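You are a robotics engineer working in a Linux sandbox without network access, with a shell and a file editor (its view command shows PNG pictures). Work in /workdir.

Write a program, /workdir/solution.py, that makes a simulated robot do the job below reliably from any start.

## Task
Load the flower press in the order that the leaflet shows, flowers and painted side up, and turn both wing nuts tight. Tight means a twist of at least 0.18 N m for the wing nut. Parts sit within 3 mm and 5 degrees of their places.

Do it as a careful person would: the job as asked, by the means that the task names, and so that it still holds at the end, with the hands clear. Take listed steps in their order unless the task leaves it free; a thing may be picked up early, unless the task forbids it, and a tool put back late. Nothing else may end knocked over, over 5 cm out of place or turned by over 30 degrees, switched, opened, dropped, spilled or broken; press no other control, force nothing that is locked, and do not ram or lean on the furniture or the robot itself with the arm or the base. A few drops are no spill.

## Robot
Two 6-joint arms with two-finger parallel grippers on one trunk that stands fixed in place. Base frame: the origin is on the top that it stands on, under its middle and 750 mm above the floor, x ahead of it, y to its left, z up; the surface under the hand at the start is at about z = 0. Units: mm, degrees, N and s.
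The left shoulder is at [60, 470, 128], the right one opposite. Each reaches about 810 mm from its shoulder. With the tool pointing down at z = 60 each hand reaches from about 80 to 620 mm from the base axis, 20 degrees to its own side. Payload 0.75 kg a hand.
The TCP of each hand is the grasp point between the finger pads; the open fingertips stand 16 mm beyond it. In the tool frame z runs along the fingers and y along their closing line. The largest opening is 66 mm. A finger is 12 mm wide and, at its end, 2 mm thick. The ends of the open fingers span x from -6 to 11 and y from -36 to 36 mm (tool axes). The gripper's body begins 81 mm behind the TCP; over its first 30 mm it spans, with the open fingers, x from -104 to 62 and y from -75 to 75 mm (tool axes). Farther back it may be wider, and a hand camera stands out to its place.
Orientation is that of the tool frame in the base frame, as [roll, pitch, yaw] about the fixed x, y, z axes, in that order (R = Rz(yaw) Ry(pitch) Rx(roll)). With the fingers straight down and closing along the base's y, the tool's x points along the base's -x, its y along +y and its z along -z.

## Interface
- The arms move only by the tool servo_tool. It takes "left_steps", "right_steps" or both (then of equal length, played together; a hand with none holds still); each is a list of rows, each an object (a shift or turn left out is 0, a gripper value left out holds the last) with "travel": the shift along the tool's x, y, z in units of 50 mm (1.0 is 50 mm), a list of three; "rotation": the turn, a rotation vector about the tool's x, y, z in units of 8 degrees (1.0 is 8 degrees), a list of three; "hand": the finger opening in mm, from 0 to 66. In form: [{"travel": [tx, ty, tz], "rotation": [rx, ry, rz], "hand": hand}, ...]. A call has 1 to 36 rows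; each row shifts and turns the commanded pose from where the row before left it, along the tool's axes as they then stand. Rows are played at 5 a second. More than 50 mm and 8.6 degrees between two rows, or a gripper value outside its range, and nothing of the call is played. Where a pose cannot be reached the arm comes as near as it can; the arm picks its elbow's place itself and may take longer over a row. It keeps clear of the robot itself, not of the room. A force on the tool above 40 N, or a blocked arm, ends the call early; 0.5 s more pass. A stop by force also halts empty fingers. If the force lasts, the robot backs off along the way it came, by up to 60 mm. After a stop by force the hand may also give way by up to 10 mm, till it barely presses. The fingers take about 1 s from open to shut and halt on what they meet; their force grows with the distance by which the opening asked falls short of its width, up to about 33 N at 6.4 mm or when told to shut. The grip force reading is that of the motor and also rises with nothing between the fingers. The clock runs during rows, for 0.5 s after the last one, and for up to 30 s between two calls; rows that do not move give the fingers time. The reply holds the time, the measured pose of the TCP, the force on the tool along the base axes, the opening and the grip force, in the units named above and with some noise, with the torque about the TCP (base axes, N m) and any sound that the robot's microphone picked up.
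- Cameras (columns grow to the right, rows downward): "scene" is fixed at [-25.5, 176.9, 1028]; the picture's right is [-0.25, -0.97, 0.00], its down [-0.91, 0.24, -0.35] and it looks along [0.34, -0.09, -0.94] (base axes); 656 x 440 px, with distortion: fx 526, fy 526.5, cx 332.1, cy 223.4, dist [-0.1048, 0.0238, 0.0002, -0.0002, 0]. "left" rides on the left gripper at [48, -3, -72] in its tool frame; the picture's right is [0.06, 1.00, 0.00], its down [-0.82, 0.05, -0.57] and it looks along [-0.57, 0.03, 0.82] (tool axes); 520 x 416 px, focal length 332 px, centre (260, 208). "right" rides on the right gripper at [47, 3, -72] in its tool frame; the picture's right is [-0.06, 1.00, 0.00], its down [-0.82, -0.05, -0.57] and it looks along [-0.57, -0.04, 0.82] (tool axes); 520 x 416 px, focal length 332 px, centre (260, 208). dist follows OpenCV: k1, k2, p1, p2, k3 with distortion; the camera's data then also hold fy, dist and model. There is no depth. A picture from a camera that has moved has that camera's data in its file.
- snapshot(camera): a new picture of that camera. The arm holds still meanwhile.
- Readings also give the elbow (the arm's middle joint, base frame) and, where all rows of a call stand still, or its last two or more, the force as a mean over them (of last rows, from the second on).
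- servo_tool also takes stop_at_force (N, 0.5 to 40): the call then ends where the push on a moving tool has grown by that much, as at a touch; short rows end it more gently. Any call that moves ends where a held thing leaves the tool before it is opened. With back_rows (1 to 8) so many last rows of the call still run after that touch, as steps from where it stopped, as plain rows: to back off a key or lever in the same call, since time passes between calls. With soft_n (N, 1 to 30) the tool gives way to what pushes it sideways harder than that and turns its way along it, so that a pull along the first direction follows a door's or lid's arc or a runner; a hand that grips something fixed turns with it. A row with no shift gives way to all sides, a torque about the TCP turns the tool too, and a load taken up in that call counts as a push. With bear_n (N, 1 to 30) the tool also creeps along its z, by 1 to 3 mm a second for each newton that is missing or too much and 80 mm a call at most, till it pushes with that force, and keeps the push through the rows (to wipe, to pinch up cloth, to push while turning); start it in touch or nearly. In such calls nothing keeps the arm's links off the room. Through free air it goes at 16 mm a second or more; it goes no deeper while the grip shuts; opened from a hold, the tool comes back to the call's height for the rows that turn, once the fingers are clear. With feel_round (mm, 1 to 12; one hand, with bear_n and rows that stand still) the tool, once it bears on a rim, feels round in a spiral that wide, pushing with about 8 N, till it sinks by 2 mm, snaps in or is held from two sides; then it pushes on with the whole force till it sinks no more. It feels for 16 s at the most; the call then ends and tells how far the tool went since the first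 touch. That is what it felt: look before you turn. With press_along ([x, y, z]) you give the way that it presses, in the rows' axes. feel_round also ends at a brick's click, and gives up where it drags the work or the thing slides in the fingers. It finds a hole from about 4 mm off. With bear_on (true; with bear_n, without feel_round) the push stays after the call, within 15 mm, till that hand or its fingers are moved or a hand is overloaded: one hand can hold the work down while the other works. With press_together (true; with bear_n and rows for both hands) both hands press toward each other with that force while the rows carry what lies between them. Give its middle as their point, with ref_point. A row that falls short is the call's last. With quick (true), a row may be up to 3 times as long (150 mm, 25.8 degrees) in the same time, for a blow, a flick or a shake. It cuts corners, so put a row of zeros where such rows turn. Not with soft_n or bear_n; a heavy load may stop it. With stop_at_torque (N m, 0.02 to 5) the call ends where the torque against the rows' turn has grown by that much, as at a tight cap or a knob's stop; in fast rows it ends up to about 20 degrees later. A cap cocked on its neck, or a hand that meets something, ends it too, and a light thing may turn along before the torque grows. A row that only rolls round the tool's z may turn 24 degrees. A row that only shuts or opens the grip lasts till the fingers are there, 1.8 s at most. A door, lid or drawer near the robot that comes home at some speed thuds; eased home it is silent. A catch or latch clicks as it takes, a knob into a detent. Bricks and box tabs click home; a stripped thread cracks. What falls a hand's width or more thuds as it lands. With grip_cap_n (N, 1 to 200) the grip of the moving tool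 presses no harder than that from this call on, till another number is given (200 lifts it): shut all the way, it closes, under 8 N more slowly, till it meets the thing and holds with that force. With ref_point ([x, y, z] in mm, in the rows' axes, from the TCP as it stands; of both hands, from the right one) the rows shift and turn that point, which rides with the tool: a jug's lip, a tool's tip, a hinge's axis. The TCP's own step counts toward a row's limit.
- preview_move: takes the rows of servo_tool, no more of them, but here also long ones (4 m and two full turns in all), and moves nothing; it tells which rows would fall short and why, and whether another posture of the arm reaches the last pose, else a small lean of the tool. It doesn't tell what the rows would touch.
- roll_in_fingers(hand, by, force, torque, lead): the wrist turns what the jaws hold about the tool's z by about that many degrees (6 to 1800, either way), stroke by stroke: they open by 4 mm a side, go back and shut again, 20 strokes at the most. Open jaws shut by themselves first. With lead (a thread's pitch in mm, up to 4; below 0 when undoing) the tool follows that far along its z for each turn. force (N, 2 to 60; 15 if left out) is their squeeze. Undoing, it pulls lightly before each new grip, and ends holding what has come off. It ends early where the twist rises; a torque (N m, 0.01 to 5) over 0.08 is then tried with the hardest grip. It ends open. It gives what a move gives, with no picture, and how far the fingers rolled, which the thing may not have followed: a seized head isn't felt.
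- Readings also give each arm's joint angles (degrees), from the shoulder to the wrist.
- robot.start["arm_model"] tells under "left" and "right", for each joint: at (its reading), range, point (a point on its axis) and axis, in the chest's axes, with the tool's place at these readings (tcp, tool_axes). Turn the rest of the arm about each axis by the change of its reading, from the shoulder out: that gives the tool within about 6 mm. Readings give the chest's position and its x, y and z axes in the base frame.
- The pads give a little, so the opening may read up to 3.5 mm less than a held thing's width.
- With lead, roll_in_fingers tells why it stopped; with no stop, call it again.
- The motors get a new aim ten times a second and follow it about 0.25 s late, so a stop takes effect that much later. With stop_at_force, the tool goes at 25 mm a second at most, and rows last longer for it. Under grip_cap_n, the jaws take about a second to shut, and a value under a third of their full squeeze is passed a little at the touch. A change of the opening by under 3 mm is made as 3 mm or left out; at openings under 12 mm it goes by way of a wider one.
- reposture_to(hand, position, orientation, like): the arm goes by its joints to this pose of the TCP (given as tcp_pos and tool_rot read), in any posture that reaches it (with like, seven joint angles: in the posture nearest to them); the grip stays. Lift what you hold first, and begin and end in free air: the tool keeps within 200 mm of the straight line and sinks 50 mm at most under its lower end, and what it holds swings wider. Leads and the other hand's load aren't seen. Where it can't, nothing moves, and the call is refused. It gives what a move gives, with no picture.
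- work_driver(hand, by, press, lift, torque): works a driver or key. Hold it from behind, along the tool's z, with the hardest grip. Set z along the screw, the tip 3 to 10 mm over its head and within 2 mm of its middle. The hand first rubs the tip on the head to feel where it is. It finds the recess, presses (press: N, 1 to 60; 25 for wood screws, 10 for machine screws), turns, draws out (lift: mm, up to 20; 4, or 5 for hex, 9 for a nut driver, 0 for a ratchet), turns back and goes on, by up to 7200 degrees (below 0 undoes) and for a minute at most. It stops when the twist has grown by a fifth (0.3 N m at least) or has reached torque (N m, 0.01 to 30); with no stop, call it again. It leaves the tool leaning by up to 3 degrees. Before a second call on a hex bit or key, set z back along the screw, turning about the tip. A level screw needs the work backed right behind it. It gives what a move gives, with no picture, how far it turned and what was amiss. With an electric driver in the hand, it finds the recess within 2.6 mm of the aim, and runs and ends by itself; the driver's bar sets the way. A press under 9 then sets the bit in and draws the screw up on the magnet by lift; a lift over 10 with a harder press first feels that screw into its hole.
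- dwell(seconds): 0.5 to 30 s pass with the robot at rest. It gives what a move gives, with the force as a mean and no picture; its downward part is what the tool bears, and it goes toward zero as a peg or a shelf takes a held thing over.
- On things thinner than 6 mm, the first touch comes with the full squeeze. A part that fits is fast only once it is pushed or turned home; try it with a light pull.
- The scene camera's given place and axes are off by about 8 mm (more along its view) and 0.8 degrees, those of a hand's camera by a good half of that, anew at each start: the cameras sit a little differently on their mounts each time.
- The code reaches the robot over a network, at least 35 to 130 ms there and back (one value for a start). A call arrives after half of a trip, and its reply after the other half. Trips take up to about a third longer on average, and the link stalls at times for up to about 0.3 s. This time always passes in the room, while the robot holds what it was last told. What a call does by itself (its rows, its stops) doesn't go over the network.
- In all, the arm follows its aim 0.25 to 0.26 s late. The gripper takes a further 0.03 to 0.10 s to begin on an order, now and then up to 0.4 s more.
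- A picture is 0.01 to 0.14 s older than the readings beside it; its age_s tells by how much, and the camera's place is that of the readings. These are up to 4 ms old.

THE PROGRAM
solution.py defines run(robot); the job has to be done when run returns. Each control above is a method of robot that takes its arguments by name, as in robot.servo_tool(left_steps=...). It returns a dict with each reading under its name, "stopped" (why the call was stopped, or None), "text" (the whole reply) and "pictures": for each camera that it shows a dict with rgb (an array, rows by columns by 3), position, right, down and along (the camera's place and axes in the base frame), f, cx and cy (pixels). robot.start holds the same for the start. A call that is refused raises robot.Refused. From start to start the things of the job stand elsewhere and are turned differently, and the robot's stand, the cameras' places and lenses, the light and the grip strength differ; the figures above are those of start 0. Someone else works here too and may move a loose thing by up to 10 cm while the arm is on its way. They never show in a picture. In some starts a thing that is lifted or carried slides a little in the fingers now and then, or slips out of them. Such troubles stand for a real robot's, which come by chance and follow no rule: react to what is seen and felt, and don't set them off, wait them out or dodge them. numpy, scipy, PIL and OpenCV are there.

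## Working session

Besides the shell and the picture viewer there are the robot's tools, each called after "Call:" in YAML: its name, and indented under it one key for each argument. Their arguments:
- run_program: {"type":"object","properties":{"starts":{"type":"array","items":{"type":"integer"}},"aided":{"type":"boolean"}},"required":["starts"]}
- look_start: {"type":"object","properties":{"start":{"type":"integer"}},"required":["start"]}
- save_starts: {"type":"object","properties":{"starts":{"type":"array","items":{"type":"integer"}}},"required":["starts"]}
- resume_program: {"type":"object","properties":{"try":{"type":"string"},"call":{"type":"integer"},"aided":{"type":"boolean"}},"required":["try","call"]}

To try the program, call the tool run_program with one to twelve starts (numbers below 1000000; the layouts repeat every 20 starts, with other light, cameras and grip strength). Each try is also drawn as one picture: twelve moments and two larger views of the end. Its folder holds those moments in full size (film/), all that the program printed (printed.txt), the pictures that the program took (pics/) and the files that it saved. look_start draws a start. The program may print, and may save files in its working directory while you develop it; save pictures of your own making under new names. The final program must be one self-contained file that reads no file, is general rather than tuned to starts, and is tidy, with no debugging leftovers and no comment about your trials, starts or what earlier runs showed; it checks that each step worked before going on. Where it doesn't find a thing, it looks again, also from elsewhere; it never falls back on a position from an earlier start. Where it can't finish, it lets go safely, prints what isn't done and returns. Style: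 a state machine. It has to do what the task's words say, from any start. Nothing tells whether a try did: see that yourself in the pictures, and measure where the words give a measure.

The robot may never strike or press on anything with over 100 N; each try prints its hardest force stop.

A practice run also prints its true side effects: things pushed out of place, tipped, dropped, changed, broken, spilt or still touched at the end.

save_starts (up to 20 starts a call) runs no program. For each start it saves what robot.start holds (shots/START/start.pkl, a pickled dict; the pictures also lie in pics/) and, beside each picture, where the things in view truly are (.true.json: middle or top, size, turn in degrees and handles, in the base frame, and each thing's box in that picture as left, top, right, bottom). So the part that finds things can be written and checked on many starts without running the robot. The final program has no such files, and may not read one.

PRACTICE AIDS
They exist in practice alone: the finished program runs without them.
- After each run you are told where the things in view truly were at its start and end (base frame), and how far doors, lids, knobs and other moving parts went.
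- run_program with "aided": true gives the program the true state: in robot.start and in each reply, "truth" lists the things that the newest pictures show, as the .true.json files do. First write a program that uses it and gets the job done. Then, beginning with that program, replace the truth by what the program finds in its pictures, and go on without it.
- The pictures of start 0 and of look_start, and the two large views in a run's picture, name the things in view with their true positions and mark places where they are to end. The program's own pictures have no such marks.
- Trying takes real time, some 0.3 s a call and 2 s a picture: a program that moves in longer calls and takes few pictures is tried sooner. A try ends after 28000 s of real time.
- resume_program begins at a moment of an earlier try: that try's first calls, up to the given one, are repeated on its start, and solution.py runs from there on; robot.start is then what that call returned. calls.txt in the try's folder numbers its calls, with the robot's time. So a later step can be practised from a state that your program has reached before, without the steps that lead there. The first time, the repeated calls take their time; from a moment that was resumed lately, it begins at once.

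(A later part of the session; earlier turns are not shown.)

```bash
        self.arm, self.opening = arm, opening
        self.f = picture["f"]
        self.centre = np.array([picture["cx"], picture["cy"]]) - 0.5
        self.q = arm.chain.inverse(camera_pose(picture) @ inv(arm.nominal_mount), arm.q)
        self.raw = picture["rgb"]
        self.height, self.width = self.raw.shape[:2]
        self.develop()

    def develop(self):
        self.free = self.free_of_fingers()
        rgb = self.raw.astype(np.float32) + 1
        clipped = np.clip((rgb.min(2, keepdims=True) - 235) / 20, 0, 1)
        rgb = rgb / (self.arm.white * (1 - clipped) + clipped).astype(np.float32)
        self.rgb = rgb / np.float32(np.percentile(rgb.max(2)[self.free], 80) / 0.82)
        lab = cv2.cvtColor(np.clip(self.rgb / 1.15, 0, 1), cv2.COLOR_RGB2Lab) * np.float32([0.65, 1.1, 1.1])
        self.lab = cv2.GaussianBlur(lab, (0, 0), 0.7)
        smooth = cv2.GaussianBlur(self.rgb, (0, 0), 0.9) + 0.01
        self.red, self.blue = np.log(smooth[..., 0] / smooth[..., 1]), np.log(smooth[..., 2] / smooth[..., 1])
        self.bright = smooth.max(2)

    @property
    def tool(self):
        return self.arm.true_pose(self.q)

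    @property
    def camera(self):
        return self.tool @ self.arm.mount

    def project(self, points):
        """Pixels of points given in the camera's frame."""
        return points[..., :2] / np.maximum(points[..., 2:], 1.0) * self.f + self.centre

    def pixels(self, points):
        """Pixels of points given in the base frame."""
        return self.project(apply(inv(self.camera), points))

    def on_level(self, pixels, z):
        """Where the rays through these pixels meet the height z."""
        camera = self.camera
        offsets = (np.asarray(pixels, float) - self.centre) / self.f
        rays = np.concatenate([offsets, np.ones_like(offsets[..., :1])], -1) @ camera[:3, :3].T
        return camera[:3, 3] + rays * ((z - camera[2, 3]) / np.minimum(rays[..., 2:], -1e-3))

    def free_of_fingers(self):
        mask = np.zeros((self.height, self.width), np.uint8)
        for s in (1, -1):
            root = FINGER[3] + 1.9 * (FINGER[4] - FINGER[3])
            corners = np.vstack([FINGER[0] + Y * 70, FINGER, root, root + Y * 70]) + Y * self.opening / 2
            pixels = self.project(apply(inv(self.arm.mount), corners * [1, s, 1]))
            cv2.fillPoly(mask, [np.round(pixels).astype(np.int32)], 1)
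        return cv2.dilate(mask, np.ones((7, 7), np.uint8)) == 0

    def sees(self, pixels, border=3):
        col, row = np.round(pixels[..., 0]).astype(int), np.round(pixels[..., 1]).astype(int)
        inside = (col >= border) & (col < self.width - border) & (row >= border) & (row < self.height - border)
        return inside & self.free[np.clip(row, 0, self.height - 1), np.clip(col, 0, self.width - 1)]

    def colour(self, name):
        red, blue, red_range, blue_range = COLOURS[name]
        near = ((self.red - red) / red_range) ** 2 + ((self.blue - blue) / blue_range) ** 2 < 1
        return near & (self.bright > (0.15 if name == "brass" else 0.3)) & self.free

    @staticmethod
    def sample(image, pixels):
        pixels = pixels.astype(np.float32)
        return cv2.remap(image, pixels[..., 0], pixels[..., 1], cv2.INTER_LINEAR, borderMode=cv2.BORDER_REPLICATE)

    def trace(self, outline, pose):
        """The visible points of an outline at this pose in the camera's frame, their pixels and their normals."""
        points, normals, tangents = outline(inv(pose)[:3, 3])
        seen = apply(pose, points)
        pixels = self.project(seen)
        across = unit((self.project(apply(pose, points + 0.1 * tangents)) - pixels)[:, ::-1] * [1, -1])
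        across *= np.sign(((self.project(apply(pose, points + 0.1 * normals)) - pixels) * across).sum(1))[:, None]
        keep = self.sees(pixels) & (seen[:, 2] > 20)
        return points[keep], pixels[keep], across[keep]

    def edges(self, pixels, across, reach):
        """How far the likeliest edge lies along each normal, and its strength."""
        steps = np.arange(-reach - 1, reach + 1.01, 0.5)
        along = across[:, ::-1] * [1, -1]
        line = pixels[:, None] + steps[:, None] * across[:, None]
        profile = sum(self.sample(self.lab, line + k * along[:, None]) for k in (-1, 0, 1)) / 3
        slope = np.linalg.norm(profile[:, 2:] - profile[:, :-2], axis=2)
        steps, inner = steps[2:-2], slope[:, 1:-1]
        peaks = (inner >= slope[:, 2:]) & (inner >= slope[:, :-2]) & self.sees(line[:, 2:-2], 1)
        score = peaks * inner * np.exp(-0.5 * (steps / reach) ** 2)
        rows, best = np.arange(len(pixels)), score.argmax(1)
        a, b, c = slope[rows, best], slope[rows, best + 1], slope[rows, best + 2]
        return steps[best] + np.clip(0.25 * (a - c) / np.minimum(a - 2 * b + c, -1e-6), -0.5, 0.5), score.max(1)

    def slide(self, outline, pose, reach, swing, step=2.0):
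        """Tries shifts and turns of a pose (camera frame) within its own plane for the best-matching edges."""
        points, pixels, across = self.trace(outline, pose)
        if len(points) < 10:
            return pose
        grid = np.arange(-reach, reach + 0.01, step)
        offsets = np.array([(x, y, 0) for x in grid for y in grid])
        best = (-1, pose)
        for angle in np.arange(-swing, swing + 0.01, step):
            tried = self.project(apply(pose, apply(turn(Z, angle), points) + offsets[:, None]))
            span = across * max(1.5, 0.6 * step * self.f / pose[2, 3])
            jump = np.linalg.norm(self.sample(self.lab, tried + span) - self.sample(self.lab, tried - span), axis=2)
            score = (np.minimum(jump, 14) * self.sees(tried)).sum(1)
            if score.max() > best[0]:
                best = (score.max(), pose @ shift(*offsets[score.argmax()]) @ turn(Z, angle))
        return best[1]

    def fit(self, outline, pose, spread, reaches=(6, 4, 3, 2, 2), prior=None):
        """Refines a pose (camera frame) on the picture's edges; it stays within about spread of the prior."""
        prior = pose if prior is None else prior
        x, spread = untwist(inv(prior) @ pose), np.asarray(spread, float)
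        for reach in reaches:
            points, pixels, across = self.trace(outline, prior @ twist(x))
            if len(points) < 10:
                return Fit(prior)
            offset, strength = self.edges(pixels, across, reach)
            targets, found = pixels + offset[:, None] * across, strength > 1.0

            def misses(x):
                return ((self.project(apply(prior @ twist(x), points)) - targets) * across).sum(1)

            for _ in range(3):
                weight = found / (1 + (misses(x) / (0.3 * reach)) ** 2) / max(0.7, reach / 4)
                x, normal = gauss_newton(lambda x: np.r_[weight * misses(x), x / spread], x, 1)
        agree = found & (np.abs(misses(x)) < 0.9)
        return Fit(prior @ twist(x), agree.mean(), agree.sum(), normal - np.diag(spread ** -2.0))

    def locate(self, outline, pose, reach=0, swing=0):
        """Finds a thing that lies level near this pose (base frame)."""
        camera = self.camera
        seen = inv(camera) @ pose
        if reach:
            seen = self.slide(outline, seen, reach, swing)
        doubt = self.arm.doubt
        fit = self.fit(outline, seen, [8, 8, 0.6 * doubt, 0.2 * doubt, 0.2 * doubt, 6],
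                       (12, 9, 6, 4, 3, 2, 2) if doubt > 2 else (7, 5, 3, 2, 2))
        fit.seen, fit.pose = fit.pose, camera @ fit.pose
        return fit

    def from_above(self, z, scale=2.5, reach=330.0):
        """A grid of points on the level z round the spot looked at, their pixels and which are visible."""
        middle = self.on_level(self.centre - [0, 60], z)
        steps = np.arange(-reach, reach, scale)
        grid = np.dstack([*np.meshgrid(middle[0] + steps, middle[1] + steps), np.full((len(steps),) * 2, z)])
        pixels = self.pixels(grid)
        steep = np.linalg.norm(grid[..., :2] - self.camera[:2, 3], axis=2) < 1.8 * (self.camera[2, 3] - z)
        return grid, pixels, self.sees(pixels) & steep

    def stencil(self, z, layers, period=180, most=4, scale=2.5):
        """Level poses at which coloured boxes match best.

        Each layer is (colour mask, weight, box, box cut out of it), a box being (middle x, length, width).
        """
        grid, pixels, visible = self.from_above(z, scale)
        steps = np.arange(-125, 125.1, scale)
        xs, ys = np.meshgrid(steps, steps)
        maps = [self.sample(layer[0].astype(np.float32), pixels) * visible for layer in layers]
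        visible = visible.astype(np.float32)
        best, best_yaw = np.full(visible.shape, -9.0), np.zeros(visible.shape)
        for yaw in range(0, period, 6):
            c, s = np.cos(np.radians(yaw)), np.sin(np.radians(yaw))
            u, v, score = c * xs + s * ys, c * ys - s * xs, 0
            for image, (_, weight, *boxes) in zip(maps, layers):
                inside = [(abs(u - x) <= length / 2) & (abs(v) <= width / 2) for x, length, width in boxes]
                kernel = (inside[0] & ~inside[1] if len(boxes) > 1 else inside[0]).astype(np.float32)
                kernel /= kernel.sum()
                cover = cv2.filter2D(visible, -1, kernel, borderType=cv2.BORDER_CONSTANT)
                share = cv2.filter2D(image, -1, kernel, borderType=cv2.BORDER_CONSTANT)
                score = score + weight * share / (0.3 + 0.7 * cover)
            best_yaw[score > best] = yaw
            best = np.maximum(best, score)
        found = []
        for _ in range(most):
            at = np.unravel_index(best.argmax(), best.shape)
            found.append((best[at], flat(*grid[at], best_yaw[at])))
            local = apply(inv(found[-1][1]), grid)
            best[(abs(local[..., 0]) < 100) & (abs(local[..., 1]) < 45)] = -9
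        return found

    def share(self, mask, pose, length, width):
        """The part of a level box's visible area that the mask covers, and the part that is visible."""
        xs, ys = np.meshgrid(np.linspace(-length / 2, length / 2, 41), np.linspace(-width / 2, width / 2, 15))
        pixels = self.pixels(apply(pose, np.dstack([xs, ys, 0 * xs])))
        visible = self.sees(pixels)
        return (self.sample(mask.astype(np.float32), pixels) * visible).sum() / max(1, visible.sum()), visible.mean()

    def plate_kind(self, pose):
        """Which plate lies at this pose, by its colours; None if none."""
        shares = {name: self.share(self.colour(name), pose, PLATE_LENGTH - 10, PLATE_WIDTH - 8)[0]
                  for name in ("tan", "pink", "blue", "teal", "purple", "plain")}
        if shares["purple"] > 0.03 and shares["plain"] > 0.35:
            return "lavender"
        for name, kind, least in (("tan", "card", 0.7), ("teal", "board", 0.4), ("blue", "daisy", 0.3),
                                  ("pink", "fern", 0.3)):
            if shares[name] > least:
                return kind
        return None

    def plates(self, kind):
        """Fits of all plates of this kind in view, whether on the tray's rails or lower down."""
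        whole, around = (0, PLATE_LENGTH, PLATE_WIDTH), (0, PLATE_LENGTH + 24, PLATE_WIDTH + 24)
        if kind == "lavender":
            mask = self.colour("purple")
            body = mask | self.colour("plain")
            layers = [(mask, 1.2, (31, 50, 28)), (body, 0.4, whole), (body, -0.3, around, whole)]
        else:
            mask = self.colour({"card": "tan", "fern": "pink", "daisy": "blue", "board": "teal"}[kind])
            layers = [(mask, 1, (0, PLATE_LENGTH, PLATE_WIDTH), (0, 110, 30)), (mask, -1, around, whole)]
        if mask.sum() < 100:
            return []
        fits = []
        for level in (RAIL_TOP, 0.0):
            z = level + THICKNESS[kind]
            for score, pose in self.stencil(z, layers, 360 if kind == "lavender" else 180, 4 if kind == "card" else 1):
                if score > 0.4 and all(apart(pose, other.pose) > 35 for other in fits):
                    fit = self.locate(plate_outline(kind), pose, 8, 6)
                    if fit.good(count=50) and self.plate_kind(fit.pose) == kind:
                        fits.append(fit)
            if fits and kind != "card":
                break
        return fits

    def base(self, stack, covered):
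        """The fit of the press's base, if it is in view."""
        mask, whole = self.colour("tan"), (0, BASE_LENGTH + 4, BASE_WIDTH + 4)
        around = (0, BASE_LENGTH + 34, BASE_WIDTH + 34)
        layers = [(mask, 1, whole, (0, PLATE_LENGTH, PLATE_WIDTH)), (mask | self.colour("tray"), -1, around, whole)]
        for score, pose in self.stencil(BASE_TOP - 3, layers, most=2):
            if score > 0.35:
                fit = self.locate(base_outline(stack, covered), shift(z=3) @ pose, 10, 6)
                if fit.good():
                    return fit
        return None

EOF
cat > src/c_arm.py <<'EOF'

# ---------------------------------------------------------------- arms

class Link:
    """The robot, and its latest readings."""

    def __init__(self, robot):
        self.robot, self.reply = robot, robot.start

    def servo(self, **arguments):
        self.reply = self.robot.servo_tool(**arguments)
        return self.reply["stopped"]

    def picture(self, side):
        return self.robot.snapshot(camera=side)["pictures"][side]


class Arm:
    """One arm with its camera. It takes true poses and keeps track of the pose last commanded."""

    # The errors: six joint offsets, the sag of shoulder and elbow, the camera's shift and turn on its mount.
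    ERROR_SPREAD = np.array([0.7, 1.0, 1.0, 3.0, 3.0, 3.0, 0.5, 0.5, 4.0, 4.0, 8.0, 0.4, 0.4, 0.4])

    def __init__(self, link, side):
        start = link.robot.start
        self.link, self.side, self.sign = link, side, 1 if side == "left" else -1
        self.chain = Chain(start, side)
        self.aim = self.chain.tool.copy()
        self.q = self.chain.home.copy()
        self.nominal_mount = inv(self.chain.tool) @ camera_pose(start["pictures"][side])
        self.errors, self.doubt = np.zeros(14), 15.0
        self.white = np.ones(3, np.float32)
        self.finger_fit, self.sightings = None, []

    # Where the arm is

    @property
    def mount(self):
        return self.nominal_mount @ twist(self.errors[8:])

    def joint_errors(self, q):
        _, _, points = self.chain.forward(q)
        reach = np.linalg.norm(points[4, :2] - points[[1, 2], :2], axis=1)
        return self.errors[:6] + np.r_[0, self.errors[6:8] * (reach - 330) / 330, 0, 0, 0]

    def true_pose(self, q):
        return self.chain.pose(q + self.joint_errors(q))

    def solve(self, pose, near=None):
        """The joint readings at which the tool truly has this pose; None if out of reach."""
        q = self.chain.inverse(pose, near)
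        return None if q is None else q - self.joint_errors(q - self.errors[:6])

    def reaches(self, pose, margin=3.0):
        return self.chain.margin(self.solve(pose)) > margin

    @property
    def pose(self):
        return self.true_pose(self.q)

    @property
    def opening(self):
        return self.link.reply[self.side + "_gripper_width"]

    def outward(self, position):
        """The heading from the shoulder to a place: the wrist's roll is at its middle there."""
        way = np.asarray(position)[:2] - self.chain.shoulder[:2]
        return np.degrees(np.arctan2(way[1], way[0]))

    # Moving

    def rows(self, poses, step, swing):
        rows = []
        for pose in poses:
            way, about = pose[:3, 3] - self.aim[:3, 3], rotvec(inv(self.aim) @ pose)
            count = int(max(1, np.ceil(np.linalg.norm(way) / step), np.ceil(np.linalg.norm(about) / swing)))
            for _ in range(count):
                travel = self.aim[:3, :3].T @ way / count
                rows.append({"travel": (travel / 50).tolist(), "rotation": (about / count / 8).tolist()})
                self.aim = self.aim @ frame(rot(about / count), travel)
        return rows

    def play(self, rows, **options):
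        """Plays rows; returns why they were stopped, or None."""
        stopped = None
        while rows and not stopped:
            stopped = self.link.servo(**{self.side + "_steps": rows[:36]}, **options)
            rows = rows[36:]
        reply = self.link.reply
        self.q = self.chain.inverse(read_pose(reply, self.side), np.array(reply[self.side + "_joint angles"])[Chain.MOVING])
        if stopped:
            self.aim = self.chain.pose(self.q + BAND_MIDDLE)
        return stopped

    def follow(self, joints, step=45.0, swing=8.0, rest=0, hand=None, **options):
        """Commands these joint readings in turn, each allowing for the middle of the friction band."""
        rows = self.rows([self.chain.pose(q + BAND_MIDDLE) for q in joints], step, swing) + [{} for _ in range(rest)]
        if hand is not None:
            rows[0]["hand"] = hand
        return self.play(rows, **options)

    def line(self, start, pose, step):
        """Joint readings along a straight line from the readings start to a true pose."""
        goal = self.solve(pose)
        if self.chain.margin(goal) < 0:
            raise Trouble(f"the {self.side} hand cannot reach {np.round(pose[:3, 3])}")
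        a, b = self.chain.pose(start), self.chain.pose(goal)
        count = int(max(1, np.ceil(np.linalg.norm(b[:3, 3] - a[:3, 3]) / step), np.ceil(np.abs(goal - start).max() / 9),
                        np.ceil(np.linalg.norm(rotvec(inv(a) @ b)) / 7.5)))
        path = []
        for t in np.arange(1, count + 1) / count:
            between = start + t * (goal - start)
            q = self.chain.inverse(frame(self.chain.pose(between)[:3, :3], a[:3, 3] + t * (b - a)[:3, 3]), between)
            path.append(between if self.chain.margin(q) < 0 else q)
        return path

    def move(self, *poses, step=35.0, shake=False, **options):
        path = [self.q]
        for pose in poses:
            path += self.line(path[-1], pose, step)
        if shake:
            path += self.shaking(path[-1])
        return self.follow(path[1:], **options)

    def travel(self, pose, height=TRAVEL_Z, **options):
        """Goes to a pose by way of a height that clears the bolts."""
        now, ways = self.pose, []
        if now[2, 3] < height - 15:
            ways.append(shift(z=height - now[2, 3]) @ now)
        if pose[2, 3] < height - 15:
            ways.append(shift(z=height - pose[2, 3]) @ pose)
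        if self.move(*ways, pose, **options):
            raise Trouble(f"the {self.side} arm was stopped on its way")

    @staticmethod
    def shaking(q, count=10, most=2.4):
        """A dying quiver of all joints, which leaves each at the middle of its friction band."""
        sizes = np.linspace(most, 0.8, count) * (-1) ** np.arange(count)
        return [q + size * BAND * [1, 1, -1, 1, 1, 1] for size in sizes] + [q]

    def grip(self, opening, force=200):
        self.play([{"hand": float(opening)}, {}, {}], grip_cap_n=force)
        return self.opening

    # Seeing

    def look(self):
        return View(self, self.link.picture(self.side), self.opening)

    def gaze(self, spot, yaw, distance, pitch=25.0, lead=0.2):
        """The tool pose from which the camera sees a spot, lead (radians) above the picture's middle."""
        pose = pointing_down((0, 0, 0), yaw, pitch)
        return shift(*(np.asarray(spot) - apply(pose @ self.mount, unit(Z - lead * Y) * distance))) @ pose

    def measure_fingers(self, view):
        """Finds the camera's place on its mount, and its white, from open fingers over the bare table."""
        grey = cv2.GaussianBlur(view.raw.max(2).astype(np.float32), (0, 0), 1.0)
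        light = np.percentile(grey, 75)
        view.free = np.ones_like(view.free)
        view.lab = np.dstack([np.minimum(grey / light, 0.7) * 60, 0 * grey, 0 * grey]).astype(np.float32)
        outline, best = finger_outline(view.opening), (-np.inf, None)
        grid = np.arange(-13, 13.1, 0.7)
        offsets = np.array([(x, y, 0) for x in grid for y in grid])
        for depth in range(-26, 27, 2):
            pose = shift(z=depth) @ inv(self.nominal_mount)
            points, _, across = view.trace(outline, pose)
            tried = view.project(apply(pose, points) + offsets[:, None])
            rise = view.sample(view.lab, tried + 3 * across) - view.sample(view.lab, tried - 3 * across)
            score = rise[..., 0].sum(1)
            best = max(best, (score.max(), shift(*offsets[score.argmax()]) @ pose), key=lambda entry: entry[0])
        fit = view.fit(outline, best[1], [9, 9, 9, 0.4, 0.4, 0.4])
        if not fit.good(0.7):
            return False
        self.finger_fit = fit
        self.errors[8:] = untwist(inv(self.nominal_mount) @ inv(fit.pose))
        pixels = view.raw[view.free_of_fingers() & (grey > 0.75 * light)].astype(np.float32) + 1
        ratios = pixels / pixels[:, 1:2]
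        plain = (abs(np.log(ratios[:, 0])) < 0.13) & (abs(np.log(ratios[:, 2])) < 0.14)
        unclipped = plain & (pixels.max(1) < 254)
        self.white = np.median(ratios[unclipped if unclipped.sum() > 3000 else plain], 0)
        return True

    def note(self, view, name, z, fit):
        """Keeps a sighting of a thing that lies level at height z, for calibrate()."""
        slack = np.linalg.inv(fit.firmness + 1e-4 * np.eye(6)) + np.diag([0.15] * 3 + [0.05] * 3) ** 2
        self.sightings.append((view.q, name, z, fit.seen, np.linalg.cholesky(np.linalg.inv(slack)).T))

    def calibrate(self):
        """Fits the arm's errors to all sightings; returns the things' poses and the typical misfit."""
        places = {}
        for q, name, z, seen, _ in self.sightings:
            pose = self.true_pose(q) @ self.mount @ seen
            places.setdefault(name, flat(*pose[:2, 3], z, heading(pose)))
        names = list(places)
        finger_weight = np.linalg.cholesky(np.linalg.inv(
            np.linalg.inv(self.finger_fit.firmness + 1e-4 * np.eye(6)) + np.diag([0.4] * 3 + [0.3] * 3) ** 2)).T

        def placed(x):
            return {name: places[name] @ flat(*x[14 + 3 * i:16 + 3 * i], 0, x[16 + 3 * i]) for i, name in enumerate(names)}

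        def misfits(x):
            self.errors, poses, cameras, out = x[:14], placed(x), {}, []
            mount = self.mount
            for q, name, _, seen, weight in self.sightings:
                if id(q) not in cameras:
                    cameras[id(q)] = self.true_pose(q) @ mount
                error = untwist(inv(cameras[id(q)] @ seen) @ poses[name])
                if abs(error[5]) > 90 or np.abs(error[3:]).max() > 90:
                    error = untwist(inv(cameras[id(q)] @ seen) @ poses[name] @ turn(Z, 180))
                out.append(weight @ error)
            return np.array(out)

        def residuals(x):
            body = (misfits(x) * trust[:, None]).ravel()
            fingers = finger_weight @ untwist(inv(self.finger_fit.pose) @ inv(self.mount))
            return np.r_[body, fingers, x[:14] / self.ERROR_SPREAD, x[14:] / 100]

        x, trust = np.r_[self.errors, np.zeros(3 * len(names))], np.ones(len(self.sightings))
        for _ in range(5):
            x, _ = gauss_newton(residuals, x, 1)
            sizes = np.linalg.norm(misfits(x), axis=1)
            trust = 1 / np.sqrt(1 + (sizes / max(4.0, 1.5 * np.median(sizes))) ** 2)
        return placed(x), np.median(sizes)

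EOF
cat > build.sh <<'EOF'
#!/bin/bash
cd /workdir; cat src/*.py > press.py
EOF
chmod +x build.sh; ./build.sh
cat > off.py <<'EOF'
"""offline helpers"""
import pickle, time, numpy as np, cv2
import press as P
from press import *
from mont import mont
np.set_printoptions(precision=2,suppress=True,linewidth=170)
class FakeRobot:
    def __init__(s,start): s.start=start
def draw(v,items,scale=1):
    im=np.clip(v.rgb[...,::-1]*255,0,255).astype(np.uint8)
    im=cv2.resize(im,None,fx=scale,fy=scale,interpolation=cv2.INTER_CUBIC)
    for outline,pose in items:
        _,px,_=v.trace(outline,pose)
        for u in (px+.5)*scale-.5: cv2.circle(im,(int(round(u[0])),int(round(u[1]))),0 if scale==1 else 1,(0,0,255),-1)
    return im
EOF
cat > t1.py <<'EOF'
from off import *
for st in (0,3,6):
    d=pickle.load(open(f'runs/005_start{st}/data.pkl','rb'))
    L=Link(FakeRobot(d['start']))
    for h in('right','left'):
        A=Arm(L,h);S=[s for s in d['shots'] if s['cam']==h]
        def view(s):
            A.q=np.array(s['r'][h+'_joint angles'])[Chain.MOVING];return View(A,s['pic'],s['r'][h+'_gripper_width'])
        t=time.time();ok=A.measure_fingers(view(S[0]));print(st,h,ok,A.errors[8:],A.white,A.finger_fit and A.finger_fit.share,round(time.time()-t,2))
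        known={};log=[]
        for s in [s for s in S if s['tag'] in('tray','base')][1::3]:
            v=view(s);t=time.time();n=0
            found=[(k,RAIL_TOP+THICKNESS[k],f) for k in THICKNESS for f in v.plates(k)]
            b=v.base(0,(0,0))
            if b: found.append(('base',BASE_TOP,b))
            for k,z,f in found:
                name=next((n for n,p in known.items() if n[0]==k and apart(p,f.pose)<35),(k,len(known)));known.setdefault(name,f.pose)
                A.note(v,name,z,f)
            t1=time.time()-t
            if A.sightings: known,mis=A.calibrate();A.doubt=max(1,15/(1+len(log))**1.5)
            log.append(' '.join(f'{k[:2]}{f.share:.2f}' for k,z,f in found)+f' m{mis:.1f}')
        print('  ',' | '.join(log),round(t1,2),round(time.time()-t-t1,2));print('  ',A.errors)
        print('  ',{n[0]:np.round(np.r_[p[:2,3],heading(p)],1).tolist() for n,p in known.items()})
EOF
python3 t1.py
```

```text
0 right True [-5.77  1.23 -3.47 -0.32 -0.28 -0.01] [1.07 1.   0.93] 1.0 0.28
   la0.94 da1.00 bo0.99 m2.3 | la1.00 da1.00 bo1.00 m1.8 | la0.97 da1.00 bo0.98 m1.7 | la0.95 fe0.97 da0.86 bo0.95 ba1.00 m1.9 | la0.95 fe1.00 da0.96 bo1.00 ba0.91 m2.8 | ba0.83 m2.8 | ca0.99 ba0.88 m2.8 |  m2.8 | da0.90 m2.9 | bo0.97 ba0.93 m2.5 | la0.80 da0.96 bo0.99 ba0.93 m2.4 3.45 0.45
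   [-0.    0.6  -0.41 -2.24  2.58 -4.26 -0.24  1.03 -5.83  1.27 -3.48 -0.32 -0.08  0.02]
   {'lavender': [391.6, -225.3, -91.8], 'daisy': [315.7, -224.2, 90.3], 'board': [465.1, -226.1, 89.2], 'fern': [241.5, -223.3, 89.2], 'base': [342.2, -40.4, 3.4], 'card': [244.7, 284.9, 95.6]}
0 left True [-0.49 -1.57 16.1  -0.08 -0.07  0.01] [1.01 1.   0.96] 1.0 0.18
   ca0.96 ca1.00 ca0.97 ca0.93 m3.3 | ca0.89 ca0.85 m3.6 | ca0.99 ca0.88 ca0.89 m3.3 | ca0.80 m5.6 | ca0.93 ca1.00 m4.1 | fe0.85 ba0.91 m3.7 | da0.70 bo0.65 m3.5 | la0.99 bo0.94 ba0.82 m3.4 | ba0.88 m4.4 | da1.00 ba0.93 m4.3 | la0.91 bo0.91 ba0.88 m4.1 3.84 0.59
   [ 0.01  0.85 -0.75 -3.66 -0.41  1.2  -0.22  0.15 -0.62 -1.1  15.78  0.43 -0.03  0.01]
   {'card': [247.9, 296.4, 97.2], 'fern': [258.7, -215.6, 90.3], 'base': [356.7, -29.8, 5.2], 'daisy': [335.0, -215.7, 92.2], 'board': [487.8, -212.6, 91.4], 'lavender': [413.7, -213.7, -89.7]}
3 right True [ -1.95  -2.53 -10.53   0.14  -0.21  -0.36] [1.02 1.   0.96] 0.9875 0.17
   la0.93 da1.00 bo0.98 m1.6 | la1.00 da1.00 bo1.00 m1.4 | la1.00 da1.00 bo0.99 m1.4 | la0.96 fe0.99 da0.91 bo1.00 m1.4 | la0.97 fe0.88 da1.00 bo1.00 m1.7 | ca1.00 ca0.99 ba0.88 m1.6 | ca0.70 ca0.99 ca0.93 ba0.87 m1.8 | ca0.81 ca0.92 ba0.92 m2.0 | ba0.99 m2.0 | ba0.93 m2.1 | la0.80 fe0.97 da0.96 bo0.96 ba0.92 m2.4 3.12 0.61
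   [  0.01   0.01   0.16   1.24   1.63   1.43   0.32   0.47  -2.05  -1.64 -10.27   0.32  -0.18  -0.25]
   {'lavender': [388.2, -317.5, -90.8], 'daisy': [312.4, -317.6, 91.2], 'board': [461.7, -317.1, 90.2], 'fern': [238.5, -317.9, 90.1], 'card': [462.3, 221.1, 87.0], 'base': [286.5, -66.1, 73.9]}
3 left True [-0.37 -3.47  3.36 -0.58  0.16  0.03] [1.01 1.   0.97] 1.0 0.18
   ca0.96 ca1.00 ca0.82 ca0.95 m5.0 | ca0.91 ca0.85 m5.8 | ca0.82 ca0.84 ca0.88 m6.4 | ca0.76 m6.0 | ca0.89 ca1.00 m5.4 | ba0.72 m4.8 | la1.00 da0.92 bo0.82 ba0.94 m4.4 | la0.99 da0.99 bo0.79 ba0.91 m3.9 | ba0.87 m4.1 | bo0.76 ba0.78 m3.6 | ca0.88 ca0.84 la0.92 bo0.86 ba0.86 m3.8 3.72 0.59
   [-0.01 -0.27  0.32 -1.16 -0.27 -0.55 -0.11  0.33 -0.7  -4.27  4.19 -0.62  0.12  0.03]
   {'card': [246.1, 220.8, 91.5], 'base': [297.7, -67.8, 74.2], 'lavender': [401.3, -320.3, -90.5], 'daisy': [324.3, -320.6, 91.4], 'board': [597.7, -233.7, 91.4]}
6 right True [ 0.88  4.31 -2.24 -0.51 -0.21 -0.08] [1.02 1.   0.97] 1.0 0.16
   la0.96 da1.00 bo0.99 m1.7 | la0.99 da0.99 bo1.00 m1.2 | la1.00 da0.99 bo1.00 m1.1 | la0.98 da0.97 bo1.00 m2.0 | ca0.65 ca0.62 la0.98 da1.00 bo1.00 ba0.89 m2.1 | ca1.00 ca1.00 ca0.98 ba0.92 m2.4 | ba0.97 m2.3 | ca0.84 ca0.75 ba0.83 m2.3 | ba0.83 m2.5 | ba0.85 m2.4 | fe1.00 da0.83 ba0.92 m2.8 1.86 0.71
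   [ 0.    0.48 -0.26 -0.78 -0.59 -0.91  0.06  0.35  0.56  4.38 -2.85 -0.48 -0.15 -0.08]
   {'lavender': [394.2, -215.5, -92.6], 'daisy': [318.3, -213.2, 89.4], 'board': [467.9, -217.5, 88.4], 'card': [450.3, 328.0, 86.2], 'base': [277.6, 20.0, 170.9], 'fern': [243.8, -210.6, 88.2]}
6 left True [ 0.15  4.03 -5.78 -0.03  0.1   0.38] [1.01 1.   0.98] 0.9875 0.17
   ca1.00 ca1.00 ca0.74 ca0.89 m0.9 | ca1.00 ca0.89 ca0.86 m3.4 | ca0.81 ca0.99 ca0.93 m3.9 | ca0.78 ca0.80 ca1.00 m6.0 | ca0.95 ca1.00 m5.0 | fe0.95 da0.84 ba0.90 m4.1 | la0.92 fe0.99 da0.99 bo0.76 ba0.85 m2.8 | la0.89 bo0.94 ba0.74 m4.7 | ba0.79 m4.6 | ba0.86 m4.7 | ca1.00 ca1.00 ca0.96 ba0.92 m4.3 1.23 0.75
   [ 0.01 -0.09 -0.14  2.54  1.31 -1.19 -0.67 -0.97 -0.41  4.53 -5.84  0.34  0.07  0.25]
   {'card': [213.9, 331.0, 88.9], 'fern': [226.1, -217.4, 87.8], 'daisy': [300.3, -221.2, 88.7], 'base': [261.9, 13.6, 170.4], 'lavender': [378.6, -224.6, -93.4], 'board': [454.9, -229.1, 87.5]}
```

```bash
cd /workdir && ls && cat build.sh && cat src/a_head.py
```

```text
__pycache__
build.sh
cal0.pkl
cal1.py
cal2.py
cal3.pkl
cal3.py
cal6.pkl
calb0.pkl
calb3.pkl
calb6.pkl
col.py
fing.py
fing2.py
lib.py
mont.py
off.py
pics
press.py
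runs
shots
solution.py
src
start0
t1.py
v
vis0.py
#!/bin/bash
cd /workdir; cat src/*.py > press.py
"""Loads the flower press in the leaflet's order and tightens both wing nuts.

Lengths are in mm, angles in degrees. A pose is a 4 x 4 matrix. "Read" poses are those the motors
report; "true" poses include the joint and camera errors, which each arm measures with its own camera.
"""
import itertools

import cv2
import numpy as np

# Parts
PLATE_LENGTH, PLATE_WIDTH, HOLE_X, HOLE_R = 170.0, 52.0, 68.0, 3.5
THICKNESS = {"card": 4.0, "lavender": 4.0, "fern": 4.0, "daisy": 4.0, "board": 10.0}
BASE_LENGTH, BASE_WIDTH, BASE_TOP, BASE_SIDE = 209.0, 83.3, 14.2, 10.5
BOLT_R, BOLT_TOP = 3.0, 81.0
RAIL_TOP, TRAY_FLOOR = 14.0, 5.0

# Hand, in the tool frame. The finger's outline is given from its inner face at the tip.
FINGER = np.array([[13.8, 12.4, -10.0], [8.2, 1.8, 16.1], [8.2, 0.2, 16.1], [-1.5, 0.1, 15.9], [-15.8, 4.0, -25.0]])
TIP_X, TIP_Z, OPEN = 3.3, 16.0, 66.0
TRAVEL_Z = 125.0

# Joint friction: the middle and the half width of the band of commands in which a joint stays put.
BAND_MIDDLE = np.array([0.0, -0.35, 0.15, 0.1, -0.1, 0.0])
BAND = np.array([0.27, 0.85, 0.65, 0.3, 0.5, 0.3])

X, Y, Z = np.eye(3)


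class Trouble(Exception):
    """A step did not work out."""


# ---------------------------------------------------------------- geometry

def rot(vector):
    return cv2.Rodrigues(np.radians(np.asarray(vector, float)))[0]


def rotvec(matrix):
    return np.degrees(cv2.Rodrigues(np.ascontiguousarray(matrix[:3, :3]))[0].ravel())


def frame(rotation=None, position=(0, 0, 0)):
    pose = np.eye(4)
    if rotation is not None:
        pose[:3, :3] = rotation
    pose[:3, 3] = position
    return pose


def shift(x=0.0, y=0.0, z=0.0):
    return frame(None, (x, y, z))


def turn(axis, angle):
    return frame(rot(np.asarray(axis, float) * angle))


def flat(x, y, z, yaw):
    return frame(rot(Z * yaw), (x, y, z))


def twist(six):
    return frame(rot(six[3:]), six[:3])


def untwist(pose):
    return np.r_[pose[:3, 3], rotvec(pose)]


def inv(pose):
    return frame(pose[:3, :3].T, -pose[:3, :3].T @ pose[:3, 3])


def apply(pose, points):
    return np.asarray(points, float) @ pose[:3, :3].T + pose[:3, 3]


def unit(vector):
    return vector / (np.linalg.norm(vector, axis=-1, keepdims=True) + 1e-12)


def heading(pose):
    return np.degrees(np.arctan2(pose[1, 0], pose[0, 0]))


def tilt(pose):
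    return np.degrees(np.arccos(np.clip(pose[2, 2], -1, 1)))


def wrap(angle, period=360.0):
    return (angle + period / 2) % period - period / 2


def apart(a, b):
    """Level distance between two poses."""
    return np.linalg.norm(a[:2, 3] - b[:2, 3])


def pointing_down(position, yaw, pitch=0.0):
    """A tool pose whose camera faces along the heading yaw; pitch turns its gaze toward the vertical."""
    return frame(rot(Z * yaw) @ rot(Y * pitch) @ np.diag([-1.0, 1.0, -1.0]), position)


def gauss_newton(residuals, x, rounds, step=0.01):
    """Minimises the sum of squares of what residuals(x) gives; returns x and the normal matrix."""
    for _ in range(rounds):
        r = residuals(x)
        jac = np.stack([(residuals(x + e * step) - r) / step for e in np.eye(len(x))], 1)
        normal = jac.T @ jac + 1e-9 * np.eye(len(x))
        x = x - np.linalg.solve(normal, jac.T @ r)
    return x, normal


class Chain:
    """The kinematics of one arm."""

    MOVING = [0, 1, 3, 4, 5, 6]

    def __init__(self, start, side):
        model = start["arm_model"][side]
        chest = frame(np.array(start["chest axes"]).T, start["chest position"])
        self.home = np.array(model["at"])[self.MOVING]
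        self.limits = np.array(model["range"])[self.MOVING]
        self.points = apply(chest, np.array(model["point"])[self.MOVING])
        self.axes = unit(np.array(model["axis"])[self.MOVING] @ chest[:3, :3].T)
        self.tool = read_pose(start, side)
        self.shoulder = self.points[1]

    def forward(self, q):
        """The tool's pose, and each joint's axis and a point on it."""
        pose, axes, points = np.eye(4), [], []
        for axis, point, angle in zip(self.axes, self.points, q - self.home):
            axes.append(pose[:3, :3] @ axis)
            points.append(pose[:3, :3] @ point + pose[:3, 3])
            rotation = rot(axis * angle)
            pose = pose @ frame(rotation, point - rotation @ point)
        return pose @ self.tool, np.array(axes), np.array(points)

    def pose(self, q):
        return self.forward(q)[0]

    def jacobian(self, q):
        pose, axes, points = self.forward(q)
        return pose, np.vstack([np.radians(np.cross(axes, pose[:3, 3] - points)).T, axes.T])

    def inverse(self, pose, q=None):
        """Joint angles for a pose, elbow up and wrist unflipped unless q says otherwise; None if there are none."""
        seeded = q is not None
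        if not seeded:
            q = self.home * [1, 1, 1, 0, 1, 1]
            way, was = pose[:2, 3] - self.shoulder[:2], self.tool[:2, 3] - self.shoulder[:2]
            q[0] += self.axes[0, 2] * wrap(np.degrees(np.arctan2(way[1], way[0]) - np.arctan2(was[1], was[0])))
            rest = self.pose(q)[:3, :3].T @ pose[:3, :3]
            spin = np.degrees(np.arctan2(rest[1, 0] - rest[0, 1], rest[0, 0] + rest[1, 1]))
            q[5] += spin * np.sign(self.axes[5] @ self.tool[:3, 2])
        for _ in range(40):
            now, jac = self.jacobian(q)
            error = np.r_[pose[:3, 3] - now[:3, 3], rotvec(pose[:3, :3] @ now[:3, :3].T)]
            if np.abs(error).max() < 2e-3:
                return q if seeded else np.r_[q[:5], wrap(q[5])]
            change = np.linalg.solve(jac.T @ jac + 1e-6 * np.eye(6), jac.T @ error)
            q = q + change * min(1.0, 20 / np.abs(change).max())
        return None

    def margin(self, q):
        """Degrees left to the nearest joint limit, stretched elbow or straight wrist."""
        if q is None:
            return -1e3
        return min((q - self.limits[:, 0]).min(), (self.limits[:, 1] - q).min(), q[2] - 12, q[4] - 12)


def read_pose(reply, side):
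    roll, pitch, yaw = reply[side + "_tool_rot"]
    return frame(rot(Z * yaw) @ rot(Y * pitch) @ rot(X * roll), reply[side + "_tcp_pos"])


def camera_pose(picture):
    u, _, vt = np.linalg.svd(np.array([picture["right"], picture["down"], picture["along"]], float).T)
    return frame(u @ vt, picture["position"])
```

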